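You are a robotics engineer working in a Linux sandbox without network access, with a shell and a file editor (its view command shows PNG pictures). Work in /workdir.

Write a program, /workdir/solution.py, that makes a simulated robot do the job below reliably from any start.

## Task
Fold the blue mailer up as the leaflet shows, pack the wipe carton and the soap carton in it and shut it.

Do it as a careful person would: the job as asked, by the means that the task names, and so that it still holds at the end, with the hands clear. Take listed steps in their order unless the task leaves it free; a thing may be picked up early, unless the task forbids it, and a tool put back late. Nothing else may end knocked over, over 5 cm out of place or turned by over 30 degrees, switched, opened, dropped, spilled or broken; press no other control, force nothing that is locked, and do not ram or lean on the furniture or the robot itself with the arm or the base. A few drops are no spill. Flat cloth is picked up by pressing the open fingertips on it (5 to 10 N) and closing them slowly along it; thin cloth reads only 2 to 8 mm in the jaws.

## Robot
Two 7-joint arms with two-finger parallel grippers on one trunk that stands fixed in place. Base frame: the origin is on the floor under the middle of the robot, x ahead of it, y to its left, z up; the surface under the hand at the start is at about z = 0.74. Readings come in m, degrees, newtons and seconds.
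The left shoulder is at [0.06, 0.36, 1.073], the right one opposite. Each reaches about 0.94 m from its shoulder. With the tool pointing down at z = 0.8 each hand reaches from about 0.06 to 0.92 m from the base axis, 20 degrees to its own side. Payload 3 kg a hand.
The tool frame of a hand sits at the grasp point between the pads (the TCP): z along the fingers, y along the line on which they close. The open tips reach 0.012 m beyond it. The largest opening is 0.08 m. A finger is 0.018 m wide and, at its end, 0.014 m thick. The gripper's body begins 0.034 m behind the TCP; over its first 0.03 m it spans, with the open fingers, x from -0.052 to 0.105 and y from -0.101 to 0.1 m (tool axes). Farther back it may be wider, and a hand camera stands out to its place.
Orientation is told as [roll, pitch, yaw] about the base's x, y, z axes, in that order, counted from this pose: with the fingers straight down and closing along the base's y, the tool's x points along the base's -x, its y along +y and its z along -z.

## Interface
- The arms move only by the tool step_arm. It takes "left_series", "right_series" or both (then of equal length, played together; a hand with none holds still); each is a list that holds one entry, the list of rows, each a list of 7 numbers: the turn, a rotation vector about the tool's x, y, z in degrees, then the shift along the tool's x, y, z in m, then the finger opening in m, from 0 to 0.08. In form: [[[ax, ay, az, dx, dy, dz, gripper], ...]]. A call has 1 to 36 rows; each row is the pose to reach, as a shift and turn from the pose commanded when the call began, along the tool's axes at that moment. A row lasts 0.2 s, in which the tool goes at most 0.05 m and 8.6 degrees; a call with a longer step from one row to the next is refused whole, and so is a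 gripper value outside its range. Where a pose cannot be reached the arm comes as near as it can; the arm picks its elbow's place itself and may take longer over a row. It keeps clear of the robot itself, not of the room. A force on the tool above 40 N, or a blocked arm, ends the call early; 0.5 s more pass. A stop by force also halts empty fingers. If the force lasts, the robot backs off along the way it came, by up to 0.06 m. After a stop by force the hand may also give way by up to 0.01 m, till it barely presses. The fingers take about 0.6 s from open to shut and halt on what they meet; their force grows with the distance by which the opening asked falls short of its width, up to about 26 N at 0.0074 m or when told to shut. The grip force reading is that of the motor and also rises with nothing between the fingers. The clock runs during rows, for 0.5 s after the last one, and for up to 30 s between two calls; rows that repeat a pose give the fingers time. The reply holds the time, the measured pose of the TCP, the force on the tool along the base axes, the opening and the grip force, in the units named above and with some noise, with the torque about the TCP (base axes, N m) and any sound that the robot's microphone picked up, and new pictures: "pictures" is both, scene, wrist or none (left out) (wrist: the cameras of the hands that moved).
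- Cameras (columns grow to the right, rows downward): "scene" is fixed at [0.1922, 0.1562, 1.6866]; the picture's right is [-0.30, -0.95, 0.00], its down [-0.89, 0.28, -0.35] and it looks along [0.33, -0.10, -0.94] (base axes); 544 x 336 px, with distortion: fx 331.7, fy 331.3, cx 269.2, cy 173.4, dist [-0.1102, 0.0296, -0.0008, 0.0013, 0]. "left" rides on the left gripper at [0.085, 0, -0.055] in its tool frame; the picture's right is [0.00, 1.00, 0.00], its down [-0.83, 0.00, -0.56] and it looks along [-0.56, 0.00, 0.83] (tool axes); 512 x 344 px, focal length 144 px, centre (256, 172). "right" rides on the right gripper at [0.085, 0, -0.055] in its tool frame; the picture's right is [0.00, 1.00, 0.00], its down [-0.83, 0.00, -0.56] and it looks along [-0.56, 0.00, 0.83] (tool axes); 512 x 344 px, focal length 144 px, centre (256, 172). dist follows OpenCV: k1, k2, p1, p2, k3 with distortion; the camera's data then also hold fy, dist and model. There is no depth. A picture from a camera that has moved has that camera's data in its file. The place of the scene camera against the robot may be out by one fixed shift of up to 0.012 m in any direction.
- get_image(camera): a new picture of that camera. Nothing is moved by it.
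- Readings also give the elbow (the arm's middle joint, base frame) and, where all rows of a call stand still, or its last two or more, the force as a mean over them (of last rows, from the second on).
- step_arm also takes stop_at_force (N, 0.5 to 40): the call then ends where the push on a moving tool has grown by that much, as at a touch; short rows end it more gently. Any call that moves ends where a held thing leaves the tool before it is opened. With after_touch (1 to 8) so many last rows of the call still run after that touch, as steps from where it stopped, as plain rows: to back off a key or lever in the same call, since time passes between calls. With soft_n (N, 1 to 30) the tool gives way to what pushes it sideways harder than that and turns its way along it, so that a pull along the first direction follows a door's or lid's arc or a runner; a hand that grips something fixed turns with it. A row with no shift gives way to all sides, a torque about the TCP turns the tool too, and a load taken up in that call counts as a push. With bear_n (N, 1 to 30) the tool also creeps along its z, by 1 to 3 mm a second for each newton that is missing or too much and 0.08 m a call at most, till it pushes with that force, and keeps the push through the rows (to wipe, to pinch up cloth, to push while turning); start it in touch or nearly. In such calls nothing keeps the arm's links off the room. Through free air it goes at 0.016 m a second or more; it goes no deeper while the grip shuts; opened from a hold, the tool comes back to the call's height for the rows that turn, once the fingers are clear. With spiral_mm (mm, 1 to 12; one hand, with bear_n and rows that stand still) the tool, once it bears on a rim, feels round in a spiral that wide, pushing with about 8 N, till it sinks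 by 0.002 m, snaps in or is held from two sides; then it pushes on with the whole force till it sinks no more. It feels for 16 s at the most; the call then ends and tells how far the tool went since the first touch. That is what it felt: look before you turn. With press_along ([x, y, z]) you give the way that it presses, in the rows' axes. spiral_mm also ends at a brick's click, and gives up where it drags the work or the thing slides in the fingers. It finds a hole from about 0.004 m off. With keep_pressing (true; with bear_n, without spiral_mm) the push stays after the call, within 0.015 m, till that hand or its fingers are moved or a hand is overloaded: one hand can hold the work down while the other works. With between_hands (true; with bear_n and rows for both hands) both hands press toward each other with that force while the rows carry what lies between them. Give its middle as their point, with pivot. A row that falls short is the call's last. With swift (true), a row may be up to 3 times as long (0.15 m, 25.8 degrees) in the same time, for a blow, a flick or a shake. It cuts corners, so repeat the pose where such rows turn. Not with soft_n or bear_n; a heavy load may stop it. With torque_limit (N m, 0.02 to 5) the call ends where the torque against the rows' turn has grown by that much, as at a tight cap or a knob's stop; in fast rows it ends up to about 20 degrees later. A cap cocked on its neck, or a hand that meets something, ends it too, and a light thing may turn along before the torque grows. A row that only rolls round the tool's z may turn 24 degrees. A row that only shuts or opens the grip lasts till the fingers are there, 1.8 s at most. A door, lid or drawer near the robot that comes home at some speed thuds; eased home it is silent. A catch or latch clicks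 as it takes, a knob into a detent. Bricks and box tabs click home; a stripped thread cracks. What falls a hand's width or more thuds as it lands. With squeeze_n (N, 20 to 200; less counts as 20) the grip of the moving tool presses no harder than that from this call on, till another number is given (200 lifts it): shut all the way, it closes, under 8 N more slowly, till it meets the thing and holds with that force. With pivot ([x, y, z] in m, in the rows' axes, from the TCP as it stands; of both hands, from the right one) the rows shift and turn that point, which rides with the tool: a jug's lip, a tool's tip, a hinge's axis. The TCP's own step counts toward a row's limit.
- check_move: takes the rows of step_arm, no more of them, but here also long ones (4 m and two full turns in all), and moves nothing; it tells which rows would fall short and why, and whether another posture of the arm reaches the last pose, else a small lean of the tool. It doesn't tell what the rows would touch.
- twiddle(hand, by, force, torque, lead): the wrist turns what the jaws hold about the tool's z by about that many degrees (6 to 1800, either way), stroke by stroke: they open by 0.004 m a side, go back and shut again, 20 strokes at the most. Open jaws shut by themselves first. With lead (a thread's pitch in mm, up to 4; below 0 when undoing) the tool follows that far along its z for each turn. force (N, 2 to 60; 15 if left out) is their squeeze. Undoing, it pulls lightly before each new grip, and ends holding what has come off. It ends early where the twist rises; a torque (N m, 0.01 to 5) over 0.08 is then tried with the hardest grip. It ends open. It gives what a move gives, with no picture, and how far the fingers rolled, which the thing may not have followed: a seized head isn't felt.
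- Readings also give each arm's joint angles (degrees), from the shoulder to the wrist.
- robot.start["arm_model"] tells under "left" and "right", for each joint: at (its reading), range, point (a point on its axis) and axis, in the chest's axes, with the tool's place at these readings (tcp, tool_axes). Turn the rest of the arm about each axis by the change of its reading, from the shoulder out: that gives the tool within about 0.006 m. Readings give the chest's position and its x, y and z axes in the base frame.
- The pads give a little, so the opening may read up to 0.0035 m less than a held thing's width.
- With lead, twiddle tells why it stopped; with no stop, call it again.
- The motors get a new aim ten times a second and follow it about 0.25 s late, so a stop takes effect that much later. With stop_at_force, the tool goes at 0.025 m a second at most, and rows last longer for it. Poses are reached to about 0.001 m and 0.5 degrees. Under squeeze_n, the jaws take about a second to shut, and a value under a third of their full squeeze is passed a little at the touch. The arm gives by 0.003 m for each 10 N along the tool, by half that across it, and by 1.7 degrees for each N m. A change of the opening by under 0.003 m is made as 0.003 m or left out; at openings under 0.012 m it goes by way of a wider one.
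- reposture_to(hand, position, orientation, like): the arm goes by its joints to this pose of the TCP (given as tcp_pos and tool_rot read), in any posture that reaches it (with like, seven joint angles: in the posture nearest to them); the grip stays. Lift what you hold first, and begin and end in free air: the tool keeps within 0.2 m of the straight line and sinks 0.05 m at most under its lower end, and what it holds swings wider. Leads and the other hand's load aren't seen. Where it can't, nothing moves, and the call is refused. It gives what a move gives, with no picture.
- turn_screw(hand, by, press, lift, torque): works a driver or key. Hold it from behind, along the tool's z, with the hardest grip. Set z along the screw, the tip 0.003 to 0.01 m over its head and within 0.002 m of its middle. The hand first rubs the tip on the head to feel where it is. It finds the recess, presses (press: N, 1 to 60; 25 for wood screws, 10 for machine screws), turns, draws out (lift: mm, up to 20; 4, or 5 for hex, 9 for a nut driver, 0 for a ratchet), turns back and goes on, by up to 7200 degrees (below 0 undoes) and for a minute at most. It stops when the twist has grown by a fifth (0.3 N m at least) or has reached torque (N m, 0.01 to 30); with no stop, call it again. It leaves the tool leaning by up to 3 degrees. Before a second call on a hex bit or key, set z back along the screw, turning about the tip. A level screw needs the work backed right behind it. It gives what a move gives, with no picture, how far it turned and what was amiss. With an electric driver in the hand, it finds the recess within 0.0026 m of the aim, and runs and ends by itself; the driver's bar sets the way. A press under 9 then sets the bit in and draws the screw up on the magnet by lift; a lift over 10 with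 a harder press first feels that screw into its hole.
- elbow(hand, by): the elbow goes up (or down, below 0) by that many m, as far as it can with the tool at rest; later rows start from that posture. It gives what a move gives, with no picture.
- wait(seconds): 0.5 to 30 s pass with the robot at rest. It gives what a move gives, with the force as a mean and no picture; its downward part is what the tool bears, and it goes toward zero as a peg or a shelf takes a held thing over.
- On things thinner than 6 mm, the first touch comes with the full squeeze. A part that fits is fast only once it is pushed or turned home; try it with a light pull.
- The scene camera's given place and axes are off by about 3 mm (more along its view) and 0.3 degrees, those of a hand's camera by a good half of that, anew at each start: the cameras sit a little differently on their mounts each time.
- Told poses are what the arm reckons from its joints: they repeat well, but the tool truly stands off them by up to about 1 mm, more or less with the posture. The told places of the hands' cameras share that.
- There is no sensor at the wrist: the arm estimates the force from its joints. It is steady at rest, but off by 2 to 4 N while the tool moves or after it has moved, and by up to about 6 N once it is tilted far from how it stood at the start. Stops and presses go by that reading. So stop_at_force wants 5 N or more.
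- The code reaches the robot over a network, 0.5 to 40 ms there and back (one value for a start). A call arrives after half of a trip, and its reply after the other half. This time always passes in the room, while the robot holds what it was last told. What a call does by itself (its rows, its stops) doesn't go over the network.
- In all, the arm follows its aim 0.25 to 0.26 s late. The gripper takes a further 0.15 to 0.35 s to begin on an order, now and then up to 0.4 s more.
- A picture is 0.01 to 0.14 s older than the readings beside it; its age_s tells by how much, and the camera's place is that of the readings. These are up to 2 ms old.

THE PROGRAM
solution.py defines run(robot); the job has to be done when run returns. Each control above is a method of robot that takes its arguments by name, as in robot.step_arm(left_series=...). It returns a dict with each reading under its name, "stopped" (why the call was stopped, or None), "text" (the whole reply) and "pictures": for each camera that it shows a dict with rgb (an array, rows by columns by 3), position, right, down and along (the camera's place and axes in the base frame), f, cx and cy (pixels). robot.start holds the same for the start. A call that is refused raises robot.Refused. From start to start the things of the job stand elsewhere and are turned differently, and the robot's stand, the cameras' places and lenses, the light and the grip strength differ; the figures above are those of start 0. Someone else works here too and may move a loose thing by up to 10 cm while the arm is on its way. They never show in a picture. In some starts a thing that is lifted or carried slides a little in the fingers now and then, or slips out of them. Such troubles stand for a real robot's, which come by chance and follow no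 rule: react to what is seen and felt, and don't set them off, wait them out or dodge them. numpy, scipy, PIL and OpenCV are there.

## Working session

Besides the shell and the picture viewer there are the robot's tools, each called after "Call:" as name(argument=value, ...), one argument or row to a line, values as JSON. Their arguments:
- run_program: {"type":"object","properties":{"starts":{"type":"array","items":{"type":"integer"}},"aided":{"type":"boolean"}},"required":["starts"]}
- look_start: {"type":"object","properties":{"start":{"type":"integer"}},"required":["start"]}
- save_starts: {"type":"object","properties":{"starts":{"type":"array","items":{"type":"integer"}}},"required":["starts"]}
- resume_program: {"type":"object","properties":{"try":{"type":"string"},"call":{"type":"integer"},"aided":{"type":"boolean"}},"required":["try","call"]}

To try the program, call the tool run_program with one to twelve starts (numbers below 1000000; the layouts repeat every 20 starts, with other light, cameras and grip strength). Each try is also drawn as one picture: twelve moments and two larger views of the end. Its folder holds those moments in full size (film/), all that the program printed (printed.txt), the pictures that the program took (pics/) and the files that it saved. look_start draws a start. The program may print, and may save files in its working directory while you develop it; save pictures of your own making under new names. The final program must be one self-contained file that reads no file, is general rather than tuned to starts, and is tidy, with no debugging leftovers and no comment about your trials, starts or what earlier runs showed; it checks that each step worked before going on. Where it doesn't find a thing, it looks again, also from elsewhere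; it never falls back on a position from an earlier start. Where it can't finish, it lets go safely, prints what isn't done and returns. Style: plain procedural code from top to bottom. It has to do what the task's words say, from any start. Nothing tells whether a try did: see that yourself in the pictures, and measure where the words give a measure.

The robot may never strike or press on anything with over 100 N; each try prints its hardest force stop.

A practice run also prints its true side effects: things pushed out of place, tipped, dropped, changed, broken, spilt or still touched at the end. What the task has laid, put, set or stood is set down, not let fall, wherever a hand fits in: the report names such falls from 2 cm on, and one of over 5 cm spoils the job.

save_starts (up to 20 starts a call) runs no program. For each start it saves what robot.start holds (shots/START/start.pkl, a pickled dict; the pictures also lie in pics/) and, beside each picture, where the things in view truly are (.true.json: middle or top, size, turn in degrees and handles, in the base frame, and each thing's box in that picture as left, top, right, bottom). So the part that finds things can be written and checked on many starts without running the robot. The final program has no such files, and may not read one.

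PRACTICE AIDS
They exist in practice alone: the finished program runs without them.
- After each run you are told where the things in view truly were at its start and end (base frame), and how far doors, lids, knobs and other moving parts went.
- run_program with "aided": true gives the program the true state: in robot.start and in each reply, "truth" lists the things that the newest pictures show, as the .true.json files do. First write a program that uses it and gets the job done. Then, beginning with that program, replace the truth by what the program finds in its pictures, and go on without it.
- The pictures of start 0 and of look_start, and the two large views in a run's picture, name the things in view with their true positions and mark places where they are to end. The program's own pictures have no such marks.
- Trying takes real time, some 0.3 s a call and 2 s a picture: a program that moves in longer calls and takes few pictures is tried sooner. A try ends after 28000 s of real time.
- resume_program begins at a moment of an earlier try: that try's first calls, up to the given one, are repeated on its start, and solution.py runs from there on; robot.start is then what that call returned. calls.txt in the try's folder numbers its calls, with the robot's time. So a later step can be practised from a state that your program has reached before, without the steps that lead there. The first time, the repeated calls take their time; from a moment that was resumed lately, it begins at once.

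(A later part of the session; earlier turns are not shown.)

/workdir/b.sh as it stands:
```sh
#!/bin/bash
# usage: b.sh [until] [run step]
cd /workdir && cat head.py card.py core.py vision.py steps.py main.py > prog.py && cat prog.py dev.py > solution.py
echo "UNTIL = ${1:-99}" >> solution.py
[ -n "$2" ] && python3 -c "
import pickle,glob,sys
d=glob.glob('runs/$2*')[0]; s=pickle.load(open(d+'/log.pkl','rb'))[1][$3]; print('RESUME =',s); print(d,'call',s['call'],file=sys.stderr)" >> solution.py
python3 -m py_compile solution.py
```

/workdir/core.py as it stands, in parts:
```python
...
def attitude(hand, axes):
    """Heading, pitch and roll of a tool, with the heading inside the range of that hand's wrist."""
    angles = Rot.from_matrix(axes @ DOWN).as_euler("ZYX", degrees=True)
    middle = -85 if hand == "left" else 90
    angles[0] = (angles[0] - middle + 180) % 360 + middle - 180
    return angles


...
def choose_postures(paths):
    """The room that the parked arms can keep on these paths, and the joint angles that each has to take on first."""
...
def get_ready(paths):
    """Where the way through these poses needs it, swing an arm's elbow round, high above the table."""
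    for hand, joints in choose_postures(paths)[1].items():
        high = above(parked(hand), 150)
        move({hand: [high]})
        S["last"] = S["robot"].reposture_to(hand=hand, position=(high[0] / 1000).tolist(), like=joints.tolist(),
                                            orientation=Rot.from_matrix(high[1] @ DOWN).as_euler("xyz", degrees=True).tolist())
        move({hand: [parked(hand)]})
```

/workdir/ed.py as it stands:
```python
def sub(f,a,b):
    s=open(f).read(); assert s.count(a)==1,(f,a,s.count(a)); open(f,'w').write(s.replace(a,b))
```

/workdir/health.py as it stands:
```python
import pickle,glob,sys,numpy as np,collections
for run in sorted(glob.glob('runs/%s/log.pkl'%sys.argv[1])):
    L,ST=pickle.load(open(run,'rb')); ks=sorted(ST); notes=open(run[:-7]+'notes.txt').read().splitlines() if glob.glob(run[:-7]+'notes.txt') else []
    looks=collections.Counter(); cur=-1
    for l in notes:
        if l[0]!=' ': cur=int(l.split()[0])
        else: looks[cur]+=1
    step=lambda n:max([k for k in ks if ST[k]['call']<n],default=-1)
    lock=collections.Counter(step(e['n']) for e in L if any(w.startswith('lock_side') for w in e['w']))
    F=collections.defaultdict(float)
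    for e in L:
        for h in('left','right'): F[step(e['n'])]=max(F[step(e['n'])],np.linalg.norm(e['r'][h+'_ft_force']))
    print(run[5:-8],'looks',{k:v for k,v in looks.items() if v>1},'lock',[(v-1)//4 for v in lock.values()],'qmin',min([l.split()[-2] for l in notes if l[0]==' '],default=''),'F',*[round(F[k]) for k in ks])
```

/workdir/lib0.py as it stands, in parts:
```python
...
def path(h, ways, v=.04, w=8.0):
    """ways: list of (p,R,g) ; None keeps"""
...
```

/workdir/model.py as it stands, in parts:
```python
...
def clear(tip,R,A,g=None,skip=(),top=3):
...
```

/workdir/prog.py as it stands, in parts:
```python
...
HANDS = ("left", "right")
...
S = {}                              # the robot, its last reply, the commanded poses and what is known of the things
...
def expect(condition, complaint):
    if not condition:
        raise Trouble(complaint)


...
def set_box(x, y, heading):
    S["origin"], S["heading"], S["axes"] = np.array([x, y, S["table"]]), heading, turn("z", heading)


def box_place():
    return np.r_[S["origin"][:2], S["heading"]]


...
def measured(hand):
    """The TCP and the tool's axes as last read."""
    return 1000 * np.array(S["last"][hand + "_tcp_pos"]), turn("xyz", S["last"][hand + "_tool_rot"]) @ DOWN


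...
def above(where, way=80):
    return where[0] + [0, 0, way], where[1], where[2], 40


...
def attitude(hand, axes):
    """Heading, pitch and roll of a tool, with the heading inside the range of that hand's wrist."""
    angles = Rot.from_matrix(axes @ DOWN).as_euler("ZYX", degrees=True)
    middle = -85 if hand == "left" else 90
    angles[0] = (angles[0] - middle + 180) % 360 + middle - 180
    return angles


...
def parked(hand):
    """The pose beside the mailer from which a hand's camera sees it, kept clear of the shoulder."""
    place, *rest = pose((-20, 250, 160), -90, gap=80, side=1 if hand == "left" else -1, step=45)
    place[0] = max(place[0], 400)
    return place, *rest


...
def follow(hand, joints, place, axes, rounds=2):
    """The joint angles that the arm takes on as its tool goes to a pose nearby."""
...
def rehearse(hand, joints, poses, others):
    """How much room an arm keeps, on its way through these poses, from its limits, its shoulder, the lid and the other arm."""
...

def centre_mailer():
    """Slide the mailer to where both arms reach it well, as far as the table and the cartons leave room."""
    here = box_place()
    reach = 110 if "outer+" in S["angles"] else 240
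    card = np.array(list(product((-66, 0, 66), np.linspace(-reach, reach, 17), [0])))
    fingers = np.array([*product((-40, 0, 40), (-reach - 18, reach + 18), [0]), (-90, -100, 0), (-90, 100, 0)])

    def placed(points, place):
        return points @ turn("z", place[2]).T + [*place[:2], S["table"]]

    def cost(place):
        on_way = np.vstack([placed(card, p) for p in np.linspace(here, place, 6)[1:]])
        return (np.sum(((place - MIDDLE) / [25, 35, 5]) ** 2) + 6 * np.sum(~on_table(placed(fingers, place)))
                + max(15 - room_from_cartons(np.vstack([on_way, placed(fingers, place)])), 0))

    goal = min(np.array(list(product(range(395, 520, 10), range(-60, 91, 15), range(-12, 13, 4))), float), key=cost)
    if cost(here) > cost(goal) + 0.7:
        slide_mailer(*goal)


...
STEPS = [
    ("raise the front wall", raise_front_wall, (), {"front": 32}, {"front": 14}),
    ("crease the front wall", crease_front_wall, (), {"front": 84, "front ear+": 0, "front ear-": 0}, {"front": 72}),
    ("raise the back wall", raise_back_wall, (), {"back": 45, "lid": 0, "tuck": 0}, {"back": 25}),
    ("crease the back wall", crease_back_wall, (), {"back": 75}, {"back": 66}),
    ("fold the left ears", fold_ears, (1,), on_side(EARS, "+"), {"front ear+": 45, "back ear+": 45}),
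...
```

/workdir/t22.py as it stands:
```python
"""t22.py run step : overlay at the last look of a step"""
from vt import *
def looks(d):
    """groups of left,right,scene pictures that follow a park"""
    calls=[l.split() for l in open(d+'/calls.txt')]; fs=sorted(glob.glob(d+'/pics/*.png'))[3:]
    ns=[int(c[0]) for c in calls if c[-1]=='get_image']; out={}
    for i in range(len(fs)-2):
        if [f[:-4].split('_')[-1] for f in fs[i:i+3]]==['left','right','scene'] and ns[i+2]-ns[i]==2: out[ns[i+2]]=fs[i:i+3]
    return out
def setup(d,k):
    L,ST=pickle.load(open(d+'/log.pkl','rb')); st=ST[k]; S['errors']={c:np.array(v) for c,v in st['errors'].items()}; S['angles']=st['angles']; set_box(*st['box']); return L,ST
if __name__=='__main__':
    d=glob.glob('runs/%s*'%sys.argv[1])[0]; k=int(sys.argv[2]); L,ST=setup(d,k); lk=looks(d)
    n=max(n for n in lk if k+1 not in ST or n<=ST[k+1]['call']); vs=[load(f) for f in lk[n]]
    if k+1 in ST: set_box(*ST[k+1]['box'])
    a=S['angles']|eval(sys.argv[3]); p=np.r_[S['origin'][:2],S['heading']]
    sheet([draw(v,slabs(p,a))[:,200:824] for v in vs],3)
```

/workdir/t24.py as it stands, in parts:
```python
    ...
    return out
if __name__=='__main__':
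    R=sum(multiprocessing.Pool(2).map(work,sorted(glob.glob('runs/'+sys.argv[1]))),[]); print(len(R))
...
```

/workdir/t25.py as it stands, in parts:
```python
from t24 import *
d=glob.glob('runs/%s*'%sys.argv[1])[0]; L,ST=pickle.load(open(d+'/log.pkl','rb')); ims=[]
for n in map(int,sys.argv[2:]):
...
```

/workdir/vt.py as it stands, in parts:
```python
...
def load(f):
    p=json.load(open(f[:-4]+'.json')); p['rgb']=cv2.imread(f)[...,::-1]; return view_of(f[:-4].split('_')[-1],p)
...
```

```bash
cd /workdir && cat post.py | head -60; echo ----; cat sim.py | head -80; echo ---; head -c 1500 t21.py; echo; head -c 1500 t23.py
```

```text
"""best achievable room of a path on each layout"""
import sim,numpy as np,kin
def load(n,pre=''):
    g={}; exec((open('core.py').read()+open('steps.py').read()+pre).replace("rooms.append(min(","rooms.append(MIN("),g); f=sim.Fake(n)
    g['why']=[]
    def MIN(*a): g['why'].append((min(a),'L46oesda'[int(np.argmin(a))])); return min(a)
    g['MIN']=MIN; g['begin'](f)
    for h in f.q: g['S'][h]=(1000*f.c[h][0],f.c[h][1],80)
    b=f.T['blue mailer']; g['set_box'](1000*b['centre'][0],1000*b['centre'][1],b['yaw']+90)
    g['park'](); return g,f
def test(expr,A={},lay=(1,4,2,14,3,13,8,17,0,12),sides=(1,-1),show=False,pre=''):
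  print(expr[:70])
  for side in sides:
    o=[]
    for n in lay:
        g,f=load(n,pre); h='left' if side>0 else 'right'; g['side']=side; P=eval(expr,g); g['S']['angles']=A
        g['get_ready']({h:P}); g['why'].clear(); g['rehearse'](h,f.q[h],P,np.zeros((0,3)))
        o.append('%d:%d%s'%(n,*min(g['why'])))
        if show: q0=f.q[h]; g['move']({h:P}); print(n,np.round(q0),np.round(f.q[h]))
    print('  ',side,*o)
----
"""Offline stand-in robot: min-norm IK, used to check postures and clearances on all layouts."""
import numpy as np, pickle, kin, model as M
from scipy.spatial.transform import Rotation as Rot
from scipy.spatial import cKDTree
LAY=pickle.load(open('/workdir/layouts.pkl','rb')); DOWN=np.diag([-1.,1,-1])
RANGE=np.array(kin.AM['left']['range'])
def solve(h,q,pt,Rt,it=3):
    for _ in range(it):
        p,R,P,A=kin.fk(h,q); J=kin.jac(P,A,p)
        e=np.r_[pt-p,Rot.from_matrix(Rt@R.T).as_rotvec()]; W=np.ones(7)
        for _ in range(2):
            d=np.degrees(W*(J.T@np.linalg.solve((J*W)@J.T+1e-5*np.eye(6),e))); d*=min(1,15/max(abs(d).max(),1e-9))
            bad=(q+d<RANGE[:,0])|(q+d>RANGE[:,1])
            if not bad.any(): break
            W[bad]=0
        q=np.clip(q+d,*RANGE.T)
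        if abs(d).max()<0.3: break
    p,R=kin.fk(h,q)[:2]
    return q,max(1000*np.linalg.norm(pt-p),np.degrees(Rot.from_matrix(Rt@R.T).magnitude()))
def links(h,q):
    """spheres (centre mm, radius) on the forearm and wrist"""
    p,R,P,A=kin.fk(h,q); P=P*1000; w=P[4]; z=R[:,2]
    f=A[4]*np.sign(A[4]@(w-P[3])); o=1000*p-z*((1000*p-w)@z); x=(o-w)/np.linalg.norm(o-w); y=np.cross(z,x)*(1 if h=="left" else -1)
    s=[(w+y*k,49) for k in (-15,15,50,82)]+[(o+z*k,45) for k in (-42,-10,25,60,90)]+[((o+w)/2,46)]
    s+=[(w-f*k+y*(88-0.2*k),38) for k in (45,90,135)]+[(w-f*k,57) for k in (190,230,270,320)]+[(P[3],75),(P[2],65),((P[2]+P[1])/2,65)]
    return np.array([c for c,_ in s]),np.array([r for _,r in s],float)
PLATE=-1
HAND=np.vstack([M.PARTS[k][::4] for k in ('body','block','cam')])
class Fake:
    class Refused(Exception): pass
    def __init__(s,n):
        st=pickle.load(open(f'/workdir/shots/{n}/start.pkl','rb')); s.start=st; s.T=LAY[n]; s.tag=''; s.A={}; s.trace=[]
        s.q={h:np.array(st[h+'_joint angles']) for h in ('left','right')}; s.c={h:kin.fk(h,s.q[h])[:2] for h in s.q}; s.g={h:.08 for h in s.q}; s.t=0
    def reply(s):
        r={'stopped':None,'text':'','t':s.t,'chest position':[0,0,1.073],'chest axes':np.eye(3).tolist()}
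        for h in s.q:
            r[h+'_tcp_pos']=s.c[h][0]; r[h+'_tool_rot']=Rot.from_matrix(s.c[h][1]@DOWN).as_euler('xyz',degrees=True); r[h+'_joint angles']=s.q[h]; r[h+'_width']=s.g[h]; r[h+'_ft_force']=np.zeros(3)
        return r
    def step_arm(s,**k):
        rows={h:k[h+'_series'][0] for h in s.q if h+'_series' in k}; c0=dict(s.c)
        for i in range(len(next(iter(rows.values())))):
            err=0
            for h in rows:
                r=rows[h][i]; s.c[h]=(c0[h][0]+c0[h][1]@r[3:6],c0[h][1]@Rot.from_rotvec(r[:3],degrees=True).as_matrix()); s.g[h]=r[6]
                if i==0 or r!=rows[h][i-1]: s.q[h],e=solve(h,s.q[h],*s.c[h]); err=max(err,e)
            s.t+=.2
            if not s.trace or max(abs(s.q[h]-s.trace[-1][1][h]).max() for h in s.q)>1.5 or s.trace[-1][0]!=s.tag: s.trace.append((s.tag,dict(s.q),dict(s.g),s.A,err,s.S['origin'],s.S['axes'],list(s.S['cartons'])))
        s.t+=.5
        return s.reply()
    def reposture_to(s,hand,position,orientation,like=None):
        s.c[hand]=(np.array(position),Rot.from_euler('xyz',orientation,degrees=True).as_matrix()@DOWN)
        s.q[hand],e=solve(hand,np.array(like,float),*s.c[hand],40)
        if e>2: print('reposture fails',s.tag,hand,np.round(like))
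        return s.reply()
    def wait(s,seconds): s.t+=seconds; return s.reply()
    def get_image(s,camera): return {}
    def report(s,origin,axes):
        out={}
        tuck=max((origin+axes@[309,v,0])[0] for v in (-80,80))
        for tag,q,g,A,err,origin,axes,cs in s.trace:
            o=out.setdefault(tag,{})
            def low(k,v): o[k]=min(o.get(k,999),v)
            low('reach',-err); B={}
            for h in q:
                low('q6'+h[0],q[h][5]); low('lim',np.minimum(q[h]-RANGE[:,0],RANGE[:,1]-q[h]).min())
                c,r=links(h,q[h]); p,R=kin.fk(h,q[h])[:2]; tip=1000*p+12*R[:,2]; H=HAND@R.T+tip; B[h]=(c,r,H)
                cb=(c-origin)@axes
                for AA in (A if isinstance(A,list) else [A]):
                  for n,(Rp,t) in M.frames(AA).items():
                    if n in('l','tf','llw','rlw','liw','riw'): low('card',(M.pdist((cb-t)@Rp,M.PAN[n][3])-r).min())
                low('table',(c[:,2]-r).min()-740)
                al=np.vstack([c,H]); ra=np.r_[r,np.zeros(len(H))]
                d=np.maximum((tuck+10-al[:,0])*.9+(al[:,2]-740)*.43,al[:,2]-1005); low('leaf',(d-ra).min())
                if 'yellow t-shirt' in s.T: low('shirt',(np.linalg.norm(al-[*(1000*np.array(s.T['yellow t-shirt']['centre'][:2])),740],axis=1)-ra-110).min())
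                HF=np.vstack([H,M.fingers(1000*g[h],6)@R.T+tip])
                for k in [c[:4] for c in cs if c[:4] not in tag]:
                    t=s.T[k+' carton']; Q=abs((HF-1000*np.array(t['centre']))@Rot.from_euler('z',t['yaw'],degrees=True).as_matrix())-500*np.array(t['size'])
                    low(k,(np.linalg.norm(np.maximum(Q,0),axis=1)+np.minimum(Q.max(1),0)).min())
                if tag[0] in '39' or tag[:2] in('10','11'):
                  for n,(Rp,t) in M.frames(A[0]).items():
---
import pickle,glob,sys,numpy as np
from scipy.spatial.transform import Rotation as Rot
for run in sorted(glob.glob('runs/%s/log.pkl'%sys.argv[1])):
    L,ST=pickle.load(open(run,'rb'))
    E=[e for e in L if any(w.startswith('lock_side') for w in e['w'])]
    for i,e in enumerate(E):
        h='left' if 'left_series' in e['k'] else 'right'; s=h[0]; sg=1 if s=='l' else -1
        if e['r'][h+'_ft_force'][2]>12 and e['r'][h+'_width']<0.015:
            t=e['tr']; b=t['blue mailer']; A=Rot.from_euler('z',b['yaw']+90,degrees=True).as_matrix().T
            R=Rot.from_euler('xyz',e['r'][h+'_tool_rot'],degrees=True).as_matrix()
            p=1000*A@(np.array(e['r'][h+'_tcp_pos'])-b['centre']); f=lambda t:'%.1f/%.1f/%.1f'%(t[s+'ow'],t[s+'wt'],t[s+'iw'])
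            if len(sys.argv)>2 and s!=sys.argv[2]: continue
            print(run[5:8],run[14:17],s,e['n'],f(E[i-1]['tr']),f(t),f(E[i+1]['tr']),'bw',t['bw'],'fw',E[i-1]['tr']['fw'],t['fw'],'w%.1f'%(1000*e['r'][h+'_width']),'g%.0f'%e['r'][h+'_gripper_force'],'%.0f,%.0f'%(p[0],sg*p[1]),'F%.0f'%e['r'][h+'_ft_force'][2],[(x['r'].get('heard') or '').count('click') for x in E[i-2:i+2]])

"""positive and negative test of the step checks on stored pictures"""
import os; os.environ['OMP_NUM_THREADS']=os.environ['OPENBLAS_NUM_THREADS']='1'
from t22 import *
import collections, multiprocessing
G={}; exec(open('prog.py').read(),G); STEPS=G['STEPS']
def work(d):
    cv2.setNumThreads(1)
    L,ST=pickle.load(open(d+'/log.pkl','rb')); lk=looks(d); out=[]
    for k in ST:
        hoped,least=STEPS[k][3:]
        if not hoped or (len(sys.argv)>2 and k not in eval(sys.argv[2])): continue
        for kind,n in (('after',max(n for n in lk if k+1 not in ST or n<=ST[k+1]['call'])),('before',max(n for n in lk if n<=ST[k]['call']))):
            setup(d,k)
            if kind=='after' and k+1 in ST: set_box(*ST[k+1]['box'])
            _,a,q=judge_folds([load(f) for f in lk[n]],hoped)
            for name in least:
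                if name in a: out.append(((k,name,least[name],kind),a[name],d[5:8]+d[14:]))
    return out
R=collections.defaultdict(list)
for o in multiprocessing.Pool(2).map(work,sorted(glob.glob('runs/'+sys.argv[1]))):
    for k,v,d in o: R[k].append((round(v),d))
for k in sorted(R): v=sorted(R[k]); print(k,v[:2] if k[3]=='after' else v[-2:],'med',v[len(v)//2][0])
```

```bash
cd /workdir && cat > t28.py <<'E'
"""rehearsal scores of every candidate posture"""
import os; os.environ['OMP_NUM_THREADS']=os.environ['OPENBLAS_NUM_THREADS']='1'
import pickle,glob,sys,numpy as np,types
src=open('prog.py').read().replace("rooms.append(min(","rooms.append(MIN(joints,")
why=[]
def MIN(j,*a): why.append((min(a),'L46oesdaxyz'[int(np.argmin(a))],j)); return min(a)
exec(src)
np.set_printoptions(precision=0,suppress=True,linewidth=200)
class Got(Exception): pass
def grab(paths): raise Got(paths)
def state(d,k,place=None):
    L,ST=pickle.load(open(d+'/log.pkl','rb')); st=ST[k]; name=STEPS[k][1].__name__
    e=next(e for e in L if e['n']>st['call'] and not any(w.startswith(('centre','slide')) for w in e['w']))
    prev=[x for x in L if x['n']<e['n']][-1]
    n=int(d.split('start')[1])
    S.update(robot=types.SimpleNamespace(start=pickle.load(open('shots/%d/start.pkl'%(n%20),'rb'))),last=prev['r'],table=740.,angles=st['angles'],failures=0,clicks=0,cartons={})
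    S['seen']=dict(st['angles']); S['seen'].setdefault('tuck',0)
    set_box(*(place if place is not None else (*e['o'][:2],np.degrees(np.arctan2(e['a'][1,0],e['a'][0,0])))))
    for h in HANDS: S[h]=(*measured(h),80)
def paths_of(k):
    g=globals(); keep=g['get_ready'],g['centre_mailer']; g['get_ready']=grab; g['centre_mailer']=lambda:None
    try: STEPS[k][1](*STEPS[k][2])
    except Got as x: return x.args[0]
    finally: g['get_ready'],g['centre_mailer']=keep
if __name__=='__main__':
    d=glob.glob('runs/%s*'%sys.argv[1])[0]; k=int(sys.argv[2]); state(d,k); P=paths_of(k); print(box_place())
    hand=list(P)[0]; poses=P[hand]; rest=parked(hand); high=above(rest,150); o=np.zeros((0,3))
    def show(t,j,ps):
        why.clear(); r=rehearse(hand,j,ps,o)[0]; m=min(why,key=lambda w:w[0]); J=np.array([w[2] for w in why])
        print(t,j,'%.1f'%r,'%.0f'%m[0],m[1],m[2],'maxstep',np.abs(np.diff(J,axis=0)).max())
        if len(sys.argv)>3 and str(t)==sys.argv[3]:
            for w in why: print('    %.0f'%w[0],w[1],w[2])
    show('now',np.array(S['last'][hand+'_joint angles']),poses+[rest])
    for swing in range(-45,76,15):
        guess = np.array([-70 * np.sign(swing), abs(swing), 90 * np.sign(swing), 140, -swing, 50, swing - 75.0])
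        show(swing,follow(hand,guess,*high[:2],8),[high,rest]+poses+[rest])
E
python3 t28.py 074_start309 10; python3 t28.py 074_start300 10
```

```text
[439.   5.   3.]
now [ 17. -15.   0. 163.  -0.  32. -69.] -225.7 -228 L [  55.   -2.  -45.  143. -278.   61.   44.] maxstep 38.23133640595279
-45 [ 133.   60. -126.  148.   45.   81. -109.] -37.0 -40 L [ 184.  -49. -127.   86.  -44.  126.  -26.] maxstep 25.892613111103316
-30 [ 138.   54. -129.  149.   41.   76. -105.] -304.8 -296 L [ 312. -110.  114.  159. -172.   94.   28.] maxstep 32.28103029335435
-15 [ 139.   53. -130.  149.   39.   75. -103.] -246.4 -241 L [ 170. -219.  -31.  155. -131.   63.   39.] maxstep 27.08526763524789
0 [  9. -33.   7. 152.   5.  61. -74.] -225.0 -227 L [  42.   -2.  -32.  143. -278.   62.   44.] maxstep 39.21015434903046
15 [-115.   45.  137.  150.  -31.   69.  -43.] -268.8 -262 L [ 127.   92.  295.  160. -159.   97.   -1.] maxstep 31.397688034256603
30 [-113.   47.  135.  150.  -33.   71.  -41.] -264.1 -257 L [ 124.   85.  293.  161. -165.  100.   -7.] maxstep 33.02573208438298
45 [-106.   52.  130.  149.  -39.   75.  -36.] -260.6 -254 L [ 121.   79.  291.  161. -170.  101.  -13.] maxstep 36.81424518868485
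60 [-99.  59. 126. 148. -45.  80. -31.] -260.8 -254 L [ 121.   79.  291.  161. -170.  101.  -12.] maxstep 40.26728365551028
75 [-92.  67. 123. 147. -51.  87. -26.] -260.9 -254 L [ 121.   79.  291.  161. -170.  101.  -13.] maxstep 49.8621576817414
[445.   1.  -0.]
now [ 32. -12. -16. 159.  -6.  32. -69.] 33.4 28 L [ 25. -29. -14. 160.  17.  52. -18.] maxstep 23.674732386647776
-45 [ 130.   56. -124.  145.   45.   79. -111.] 7.9 6 o [107.  85. -97. 140.  75. 104. -99.] maxstep 18.932033169007354
-30 [ 136.   50. -127.  146.   40.   74. -107.] 17.1 14 o [110.  57. -94. 141.  61.  80. -91.] maxstep 19.98581647603372
-15 [ 137.   49. -128.  146.   38.   73. -106.] 21.7 19 o [111.  49. -93. 142.  56.  74. -88.] maxstep 20.304329871932026
0 [  9. -29.   7. 149.   4.  60. -77.] 34.5 30 L [ 12. -12.   5. 159.   2.  32. -75.] maxstep 24.109008942467568
15 [-113.   42.  134.  147.  -31.   68.  -47.] 33.0 28 L [-123.   40.  131.  160.  -12.   51.    4.] maxstep 28.317561203448747
30 [-110.   44.  132.  147.  -33.   70.  -45.] 12.9 8 6 [-60.  57.  93. 140. 101.  -5. -20.] maxstep 44.355027452860384
45 [-103.   50.  127.  146.  -40.   74.  -40.] -25.0 -28 e [-70. 104.  68. 159.  -8. -27. -13.] maxstep 23.949716574739938
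60 [-96.  58. 123. 145. -46.  80. -35.] -17.2 -20 6 [-56.  72.  67. 157. -15. -33.  34.] maxstep 24.343274532962813
75 [-89.  66. 121. 144. -52.  87. -30.] -28.1 -30 6 [-40.  53.  50. 152. -44. -43.  72.] maxstep 42.67956183128474
```

```bash
cd /workdir && cat > t29.py <<'E'
from t28 import *
import collections
R=collections.defaultdict(list)
for d in sorted(glob.glob('runs/'+sys.argv[1])):
    L,ST=pickle.load(open(d+'/log.pkl','rb'))
    if d.endswith('074_start309'): continue
    for e in L:
        k=max([k for k in ST if ST[k]['call']<e['n']],default=-1); hd=np.degrees(np.arctan2(e['a'][1,0],e['a'][0,0]))
        for h in HANDS:
            for row in e['k'].get(h+'_series',[[]])[0]:
                a=attitude(h,e['c'][h][1]@Rot.from_rotvec(row[:3],degrees=True).as_matrix()); R[k,h].append([a[0],a[0]-hd,a[1],a[2],hd])
for k in sorted(R): v=np.array(R[k]); print(k,'abs,rel,pitch,roll,box',v.min(0),v.max(0))
E
python3 t29.py '074*'; python3 - <<'E'
import sys; sys.path.insert(0,'/workdir')
from t28 import *
state('runs/074_start300',10,(445,0,0)); P=paths_of(10)
for p in P['left']: print(attitude('left',p[1]))
E
```

```text
(-1, 'left') abs,rel,pitch,roll,box [-119.  -90.   -0.   -0.  -29.] [-8. 21.  0.  0. 12.]
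(-1, 'right') abs,rel,pitch,roll,box [  8.  -4.  -0.  -0. -29.] [102.  90.   0.   0.  12.]
(0, 'left') abs,rel,pitch,roll,box [-200. -183.  -21.   -1.  -29.] [15.  3.  9.  6. 12.]
(0, 'right') abs,rel,pitch,roll,box [-23.  -3. -21.  -6. -29.] [192. 183.   9.   1.  12.]
(1, 'left') abs,rel,pitch,roll,box [-180. -180.   -8.   -0.  -30.] [-78. -90.   0.   0.  12.]
(1, 'right') abs,rel,pitch,roll,box [ 60.  90.  -8.  -0. -30.] [177. 180.   0.   0.  12.]
(2, 'left') abs,rel,pitch,roll,box [-120.  -90.  -35.  -10.  -29.] [35. 26.  5. 15. 11.]
(2, 'right') abs,rel,pitch,roll,box [-55. -26. -35. -15. -29.] [101.  90.   5.  10.  11.]
(3, 'left') abs,rel,pitch,roll,box [-119. -114.  -10.   -0.  -29.] [ 1.  0.  0.  6. 11.]
(3, 'right') abs,rel,pitch,roll,box [ -5.  -0. -10.  -6. -29.] [101.  95.   0.   0.  11.]
(4, 'left') abs,rel,pitch,roll,box [-95. -91. -24. -11.  -5.] [1. 0. 9. 5. 1.]
(4, 'right') abs,rel,pitch,roll,box [ 85.  86. -14.  -5.  -5.] [91. 91.  0.  0.  1.]
(5, 'left') abs,rel,pitch,roll,box [-91. -91. -14.  -0.  -1.] [-88. -90.   0.  11.   2.]
(5, 'right') abs,rel,pitch,roll,box [ -1.  -0. -24.  -0.  -1.] [92. 90.  9. 11.  2.]
(6, 'left') abs,rel,pitch,roll,box [-95. -94. -35. -32.  -1.] [-72. -73.   0.  10.   3.]
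(6, 'right') abs,rel,pitch,roll,box [ -1.  -0. -18. -11.  -1.] [98. 95.  2. 38.  3.]
(7, 'left') abs,rel,pitch,roll,box [-100.  -95.  -18.  -38.   -4.] [ 3.  0.  2. 11.  3.]
(7, 'right') abs,rel,pitch,roll,box [ 86.  90. -18.  -0.  -4.] [93. 90.  0.  0.  3.]
(8, 'left') abs,rel,pitch,roll,box [-94. -90. -10.  -0.  -4.] [23. 23.  0.  0.  4.]
(8, 'right') abs,rel,pitch,roll,box [ 86.  90. -10.  -0.  -4.] [94. 90.  0.  0.  4.]
(9, 'left') abs,rel,pitch,roll,box [-95. -90. -10.  -0.  -5.] [-86. -89.   0.   0.   4.]
(9, 'right') abs,rel,pitch,roll,box [-13. -12. -10.  -0.  -5.] [135. 136.   0.   0.   4.]
(10, 'left') abs,rel,pitch,roll,box [-95. -94. -10. -87.  -5.] [93. 92. 65.  2.  4.]
(10, 'right') abs,rel,pitch,roll,box [ -2.  -0. -15.  -0.  -5.] [94. 91.  0.  0.  4.]
(11, 'left') abs,rel,pitch,roll,box [-115. -112.  -80.   -0.   -3.] [-90. -90.   0.   0.   0.]
(11, 'right') abs,rel,pitch,roll,box [ -3.  -0. -15.  -0.  -3.] [90. 90.  0.  0.  0.]
(12, 'left') abs,rel,pitch,roll,box [-93. -90. -15.  -0.  -3.] [0. 0. 0. 0. 0.]
(12, 'right') abs,rel,pitch,roll,box [ 87.  90. -80.  -0.  -3.] [112. 112.   0.   0.   0.]
(13, 'left') abs,rel,pitch,roll,box [-93. -90.  -0.   0.  -3.] [-90. -90.   0.  20.   0.]
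(13, 'right') abs,rel,pitch,roll,box [87. 90.  0.  0. -3.] [90. 90.  0.  0.  0.]
[-20.   0. -20.]
[ 20.  35. -50.]
[92. 65.  2.]
[92. 65.  2.]
[ 34.  41. -66.]
[ 25.   5. -87.]
[ -5.  10. -60.]
[ -2.  11. -60.]
[  1.  13. -60.]
[  4.  14. -60.]
[  8.  15. -60.]
[ 12.  15. -61.]
[ 16.  15. -62.]
[ 21.  15. -62.]
[ 24.  16. -64.]
[ 27.  16. -65.]
[ 29.  17. -66.]
[ 32.  17. -68.]
```

```bash
cd /workdir && python3 - <<'E'
from ed import sub
sub('core.py','middle = -85 if hand == "left" else 90','middle = -60 if hand == "left" else 60')
E
./b.sh; cat > t30.py <<'E'
"""rehearsed room over many places of the mailer"""
from t28 import *
import multiprocessing
runs=[d for d in sorted(glob.glob('runs/07[014]*')) if not d.endswith('309')]
def work(a):
    k,i=a; rng=np.random.default_rng(1000*k+i); d=runs[rng.integers(len(runs))]
    v=rng.normal(size=3); v*=float(sys.argv[2])*rng.uniform()**(1/3)/np.linalg.norm(v); place=np.array([450,3,0])+v*[25,35,5]
    state(d,k,place); P=paths_of(k); room,post=choose_postures(P)
    o=np.zeros((0,3)); t=[]
    for h in P:
        why.clear(); rest=parked(h)
        r,o=rehearse(h,post.get(h,np.array(S['last'][h+'_joint angles'])),([above(rest,150),rest] if h in post else [])+P[h]+[rest],o); m=min(why,key=lambda w:w[0]); t.append('%s %.0f%s %s'%(h[0],m[0],m[1],post.get(h,'')))
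    return k,room,place,t
R=multiprocessing.Pool(2).map(work,[(k,i) for k in eval(sys.argv[1]) for i in range(int(sys.argv[3]))])
for k in eval(sys.argv[1]):
    v=sorted([r for r in R if r[0]==k],key=lambda r:r[1]); print(k,STEPS[k][0],np.percentile([r[1] for r in v],[0,5,25,50,100]))
    for r in v[:3]: print('    %.0f'%r[1],r[2],*r[3])
E
time python3 t30.py 3,4,5,6,7,10,11,12,13 1.6 50
```

```text
3 crease the back wall [22. 24. 26. 29. 40.]
    22 [424.   0.   4.] r 31s  l 20L [-115.   45.  138.  151.  -31.   69.  -41.]
    24 [485. -17.   1.] r 224  l 206 
    24 [434. -11.  -6.] r 21L  l 216 
4 fold the left ears [ 2.  4. 14. 22. 34.]
    2 [437.  45.   3.] l -2s  r 206 
    3 [427.  27.   4.] l -1s  r 35s 
    4 [420.  13.   1.] l 1s [-100.   61.  127.  149.  -45.   81.  -34.] r 24s 
5 fold the right ears [ 7. 10. 14. 22. 31.]
    7 [427.  -9.  -4.] r 3s  l 27s 
    9 [439. -36.   5.] r 5s  l 26e 
    9 [438. -37.   4.] r 5s  l 28s 
6 roll the right wall [23. 23. 25. 29. 36.]
    23 [471.  -7.  -6.] r 296  l 19e 
    23 [447.  16.  -8.] r 24s  l 19e 
    23 [448.  27.  -5.] r 276  l 20e 
7 roll the left wall [15. 16. 20. 23. 34.]
    15 [440.  17.   5.] l 12d  r 41s [-90.  56. 120. 142. -47.  80. -38.]
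    15 [427.   6.   3.] l 12d  r 29s [-95.  58. 123. 145. -46.  80. -37.]
    16 [438. -33.   4.] l 14o [ 140.   55. -126.  147.   43.   77.  -99.] r 24e 
10 bend the tuck flap [19. 20. 22. 25. 42.]
    19 [433.  23.   6.] l 15L  r 206 
    20 [425.  -6.  -4.] l 30L  r 18o [ 133.   61. -126.  149.   45.   81. -108.]
    20 [434. -20.  -5.] l 36L  r 18L 
11 bend the left wing [20. 21. 23. 25. 33.]
    20 [425. -16.  -4.] l 30L  r 18o [ 133.   60. -127.  149.   45.   81. -109.]
    20 [445. -39.  -4.] l 39L  r 18o [ 137.   52. -132.  150.   38.   74. -106.]
    21 [426.  -9.  -0.] l 25L  r 186 
12 bend the right wing [19. 22. 24. 24. 40.]
    19 [439.  36.   2.] r 35L [ 11. -27.  10. 147.   5.  60. -74.] l 17o [ 130.   58. -127.  149.   43.   79. -114.]
    20 [423.  18.  -2.] r 24L [ 140.   55. -128.  148.   42.   77. -103.] l 186 
    22 [463.  35.  -5.] r 33L [ 11. -28.  10. 148.   6.  60. -67.] l 196 
13 shut the lid [22. 24. 26. 31. 45.]
    22 [418.  27.   2.] l 186 
    24 [420.  32.  -2.] l 21o [ 138.   52. -132.  150.   38.   74. -111.]
    24 [459. -41.  -0.] l 20o 
real	0m47.744s
user	1m25.768s
sys	0m0.354s
```

```bash
cd /workdir && cat > t31.py <<'E'
"""rehearsed room of the first steps, blank as found or moved"""
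from t28 import *
import multiprocessing
runs=[d for d in sorted(glob.glob('runs/0[67][01345]*')) if os.path.exists(d+'/log.pkl') and 9 in pickle.load(open(d+'/log.pkl','rb'))[1] and 0 in pickle.load(open(d+'/log.pkl','rb'))[1]]
def work(a):
    k,i=a; rng=np.random.default_rng(1000*k+i); d=runs[i%len(runs)]
    state(d,k); b=rng.uniform(0,6.3); r=float(sys.argv[2])*rng.uniform(0.3,1); place=box_place()+[r*np.cos(b),r*np.sin(b),rng.uniform(-1,1)*r/10]; set_box(*place)
    P=paths_of(k); room,post=choose_postures(P)
    o=np.zeros((0,3)); t=[]
    for h in P:
        why.clear(); rest=parked(h)
        r,o=rehearse(h,post.get(h,np.array(S['last'][h+'_joint angles'])),([above(rest,150),rest] if h in post else [])+P[h]+[rest],o); m=min(why,key=lambda w:w[0]); t.append('%s %.0f%s %s'%(h[0],m[0],m[1],post.get(h,'')))
    return k,room,place,t+[d[5:]]
R=multiprocessing.Pool(2).map(work,[(k,i) for k in eval(sys.argv[1]) for i in range(len(runs))])
for k in eval(sys.argv[1]):
    v=sorted([r for r in R if r[0]==k],key=lambda r:r[1]); print(k,STEPS[k][0],len(v),np.percentile([r[1] for r in v],[0,5,25,50,100]))
    for r in v[:4]: print('    %.0f'%r[1],r[2],*r[3])
E
time python3 t31.py 0,1,2 0; time python3 t31.py 0,1,2 100; python3 health.py '074*' | cut -c1-220
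```

```text
0 raise the front wall 59 [ 5.  5. 16. 22. 30.]
    5 [432. 153. -25.] l 2L [ 106.   35. -117.  134.   34.   67. -144.] r 9e [-65.  43. 115. 135. -40.  72.   7.] 070_start280
    5 [433. 153. -25.] l 3L [ 106.   35. -117.  134.   33.   67. -145.] r 9e [-65.  43. 115. 135. -40.  72.   7.] 074_start300
    5 [434. 154. -25.] l 3L [ 106.   35. -116.  134.   33.   67. -144.] r 9e [-65.  43. 115. 135. -40.  72.   7.] 065_start260
    5 [433. 153. -25.] l 3L [ 106.   35. -116.  134.   33.   67. -144.] r 9e [-65.  43. 115. 135. -40.  72.   7.] 060_start220
1 crease the front wall 59 [19. 20. 23. 25. 42.]
    19 [390.  20.  -7.] r 25s  l 17s  074_start309
    20 [389.  20.  -7.] r 25s  l 17s  064_start249
    20 [389.  19.  -6.] r 25s  l 17s  071_start289
    20 [390.  19.  -6.] r 25s  l 17s  070_start289
2 raise the back wall 59 [21. 22. 24. 29. 38.]
    21 [416.  48.   0.] l 17L [  6. -36.   4. 154.   3.  62. -82.] r 29s  070_start262
    21 [415.  48.   0.] l 17L [  6. -36.   4. 154.   3.  62. -82.] r 29s  060_start222
    21 [416.  48.  -0.] l 17L [  6. -36.   4. 154.   3.  62. -82.] r 30L  074_start302
    22 [419. -29.  -7.] l 366  r 19L [  8. -35.   6. 153.   4.  62. -73.] 063_start236
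0 raise the front wall 59 [-11.   2.  17.  20.  31.]
    -11 [350. 199. -29.] r 8o [-89.  13. 137. 131. -10.  59.  -7.] l -14a [-114.   62.  119.  141.  -51.   84.  -87.] 065_start260
    -4 [389. 155. -40.] l -7L [ 108.   32. -115.  132.   31.   66. -154.] r 15a [-57.  38. 111. 130. -38.  70.  23.] 063_start232
    -1 [403. 181. -33.] l -3L [ 105.   32. -117.  133.   31.   66. -153.] r 8a [-55.  39. 109. 129. -39.  71.  18.] 065_start266
    2 [445. 229. -43.] l 11L [  79.   23.  -93.  119.   25.   65. -158.] r -2a [-35.  33.  96. 119. -35.  69.  29.] 070_start272
1 crease the front wall 59 [ 1. 14. 22. 26. 48.]
    1 [361. 102.   8.] l -2L [ 125.   58. -131.  152.   41.   78. -116.] r 42s [-79.  53. 121. 142. -45.  77. -29.] 065_start267
    10 [337. -37.  -8.] r 8s  l 23s [-85.  66. 122. 146. -51.  87. -31.] 065_start263
    14 [325. -14.   2.] l 15s  r 12a [ 133.   59. -127.  150.   44.   80. -114.] 074_start303
    14 [339.  23.  -1.] r 20s [-112.   43.  138.  150.  -30.   68.  -43.] l 12a [ 133.   59. -128.  150.   44.   80. -114.] 060_start223
2 raise the back wall 59 [-27.   6.  20.  23.  40.]
    -27 [586.   9.   2.] l -314  r 36o  064_start255
    -21 [580.  13.  -5.] r -25e [  7.  -9.   7. 130.   1.  59. -71.] l 47a  065_start274
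    5 [586. -36.   4.] l 24 [ 112.   32. -104.  125.   34.   68.  -94.] r 33a [-84.  26.  99. 122. -28.  65. -66.] 063_start234
    7 [ 386. -118.  -29.] r 4L [ 131.   55. -133.  152.   39.   76.  -90.] l 21a  074_start308
074_start300 looks {3: 2, 9: 2, 10: 2} lock [1, 1] qmin q0.89 F 17 23 25 21 16 19 22 21 4 3 25 25 22 10
074_start301 looks {3: 2, 8: 3, 9: 2, 10: 2} lock [1, 1] qmin q0.93 F 22 22 21 24 17 15 22 18 3 3 26 25 24 11
074_start302 looks {3: 2, 4: 2, 7: 2, 9: 2, 10: 2} lock [1, 1] qmin q0.89 F 22 23 21 28 17 21 21 23 4 3 23 23 25 13
074_start303 looks {0: 2, 3: 2, 8: 2, 10: 2} lock [1, 1] qmin q0.86 F 22 23 21 24 17 17 22 22 4 3 23 25 24 10
074_start304 looks {3: 2, 5: 2, 6: 2, 7: 2, 8: 2, 10: 2} lock [2, 2] qmin q0.88 F 21 17 21 23 15 16 19 29 4 4 23 24 22 9
074_start305 looks {3: 2, 4: 2, 5: 2, 8: 2, 9: 2, 10: 2} lock [1, 1] qmin q0.85 F 22 23 24 23 19 17 20 20 4 3 27 25 23 10
074_start306 looks {3: 2, 9: 2, 10: 2} lock [1, 1] qmin q0.91 F 18 21 28 25 19 17 21 23 3 4 24 22 21 11
074_start307 looks {3: 2} lock [1, 1] qmin q0.88 F 23 23 21 22 17 16 20 23 3 2 23 24 18 8
074_start308 looks {3: 2, 8: 2} lock [2, 2] qmin q0.87 F 20 20 23 21 18 16 20 23 4 3 23 24 19 8
074_start309 looks {3: 2, 10: 5} lock [1, 1] qmin q0.79 F 24 25 22 26 17 16 21 21 2 2 23
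074_start310 looks {3: 2, 4: 2, 8: 2, 9: 2} lock [1, 1] qmin q0.88 F 23 26 21 23 19 15 20 19 4 4 19 22 25 10
074_start311 looks {3: 2} lock [1, 1] qmin q0.92 F 21 20 22 21 18 16 20 22 4 4 25 26 22 9
real	0m57.801s
user	1m49.346s
sys	0m0.224s

real	1m3.132s
user	1m59.259s
sys	0m0.167s
```

```bash
cd /workdir && python3 - <<'E'
from ed import sub
sub('core.py','''    for hand, joints in choose_postures(paths)[1].items():
''','''    room, postures = choose_postures(paths)
    expect(room > -30, "the arms have no room for it")
    for hand, joints in postures.items():
''')
E
./b.sh; ls v pics | head -60; python3 - <<'E'
from PIL import Image
a=Image.open('/workdir/runs/074_start309/film/07_481s.png'); print(a.size)
w,h=a.size
a.crop((int(w*.15),0,int(w*.52),int(h*.45))).resize((1400,1060),Image.LANCZOS).save('/workdir/v/a.png')
E
```

```text
pics:

v:
a.png
all.png
b.png
lay.png
(640, 400)
```

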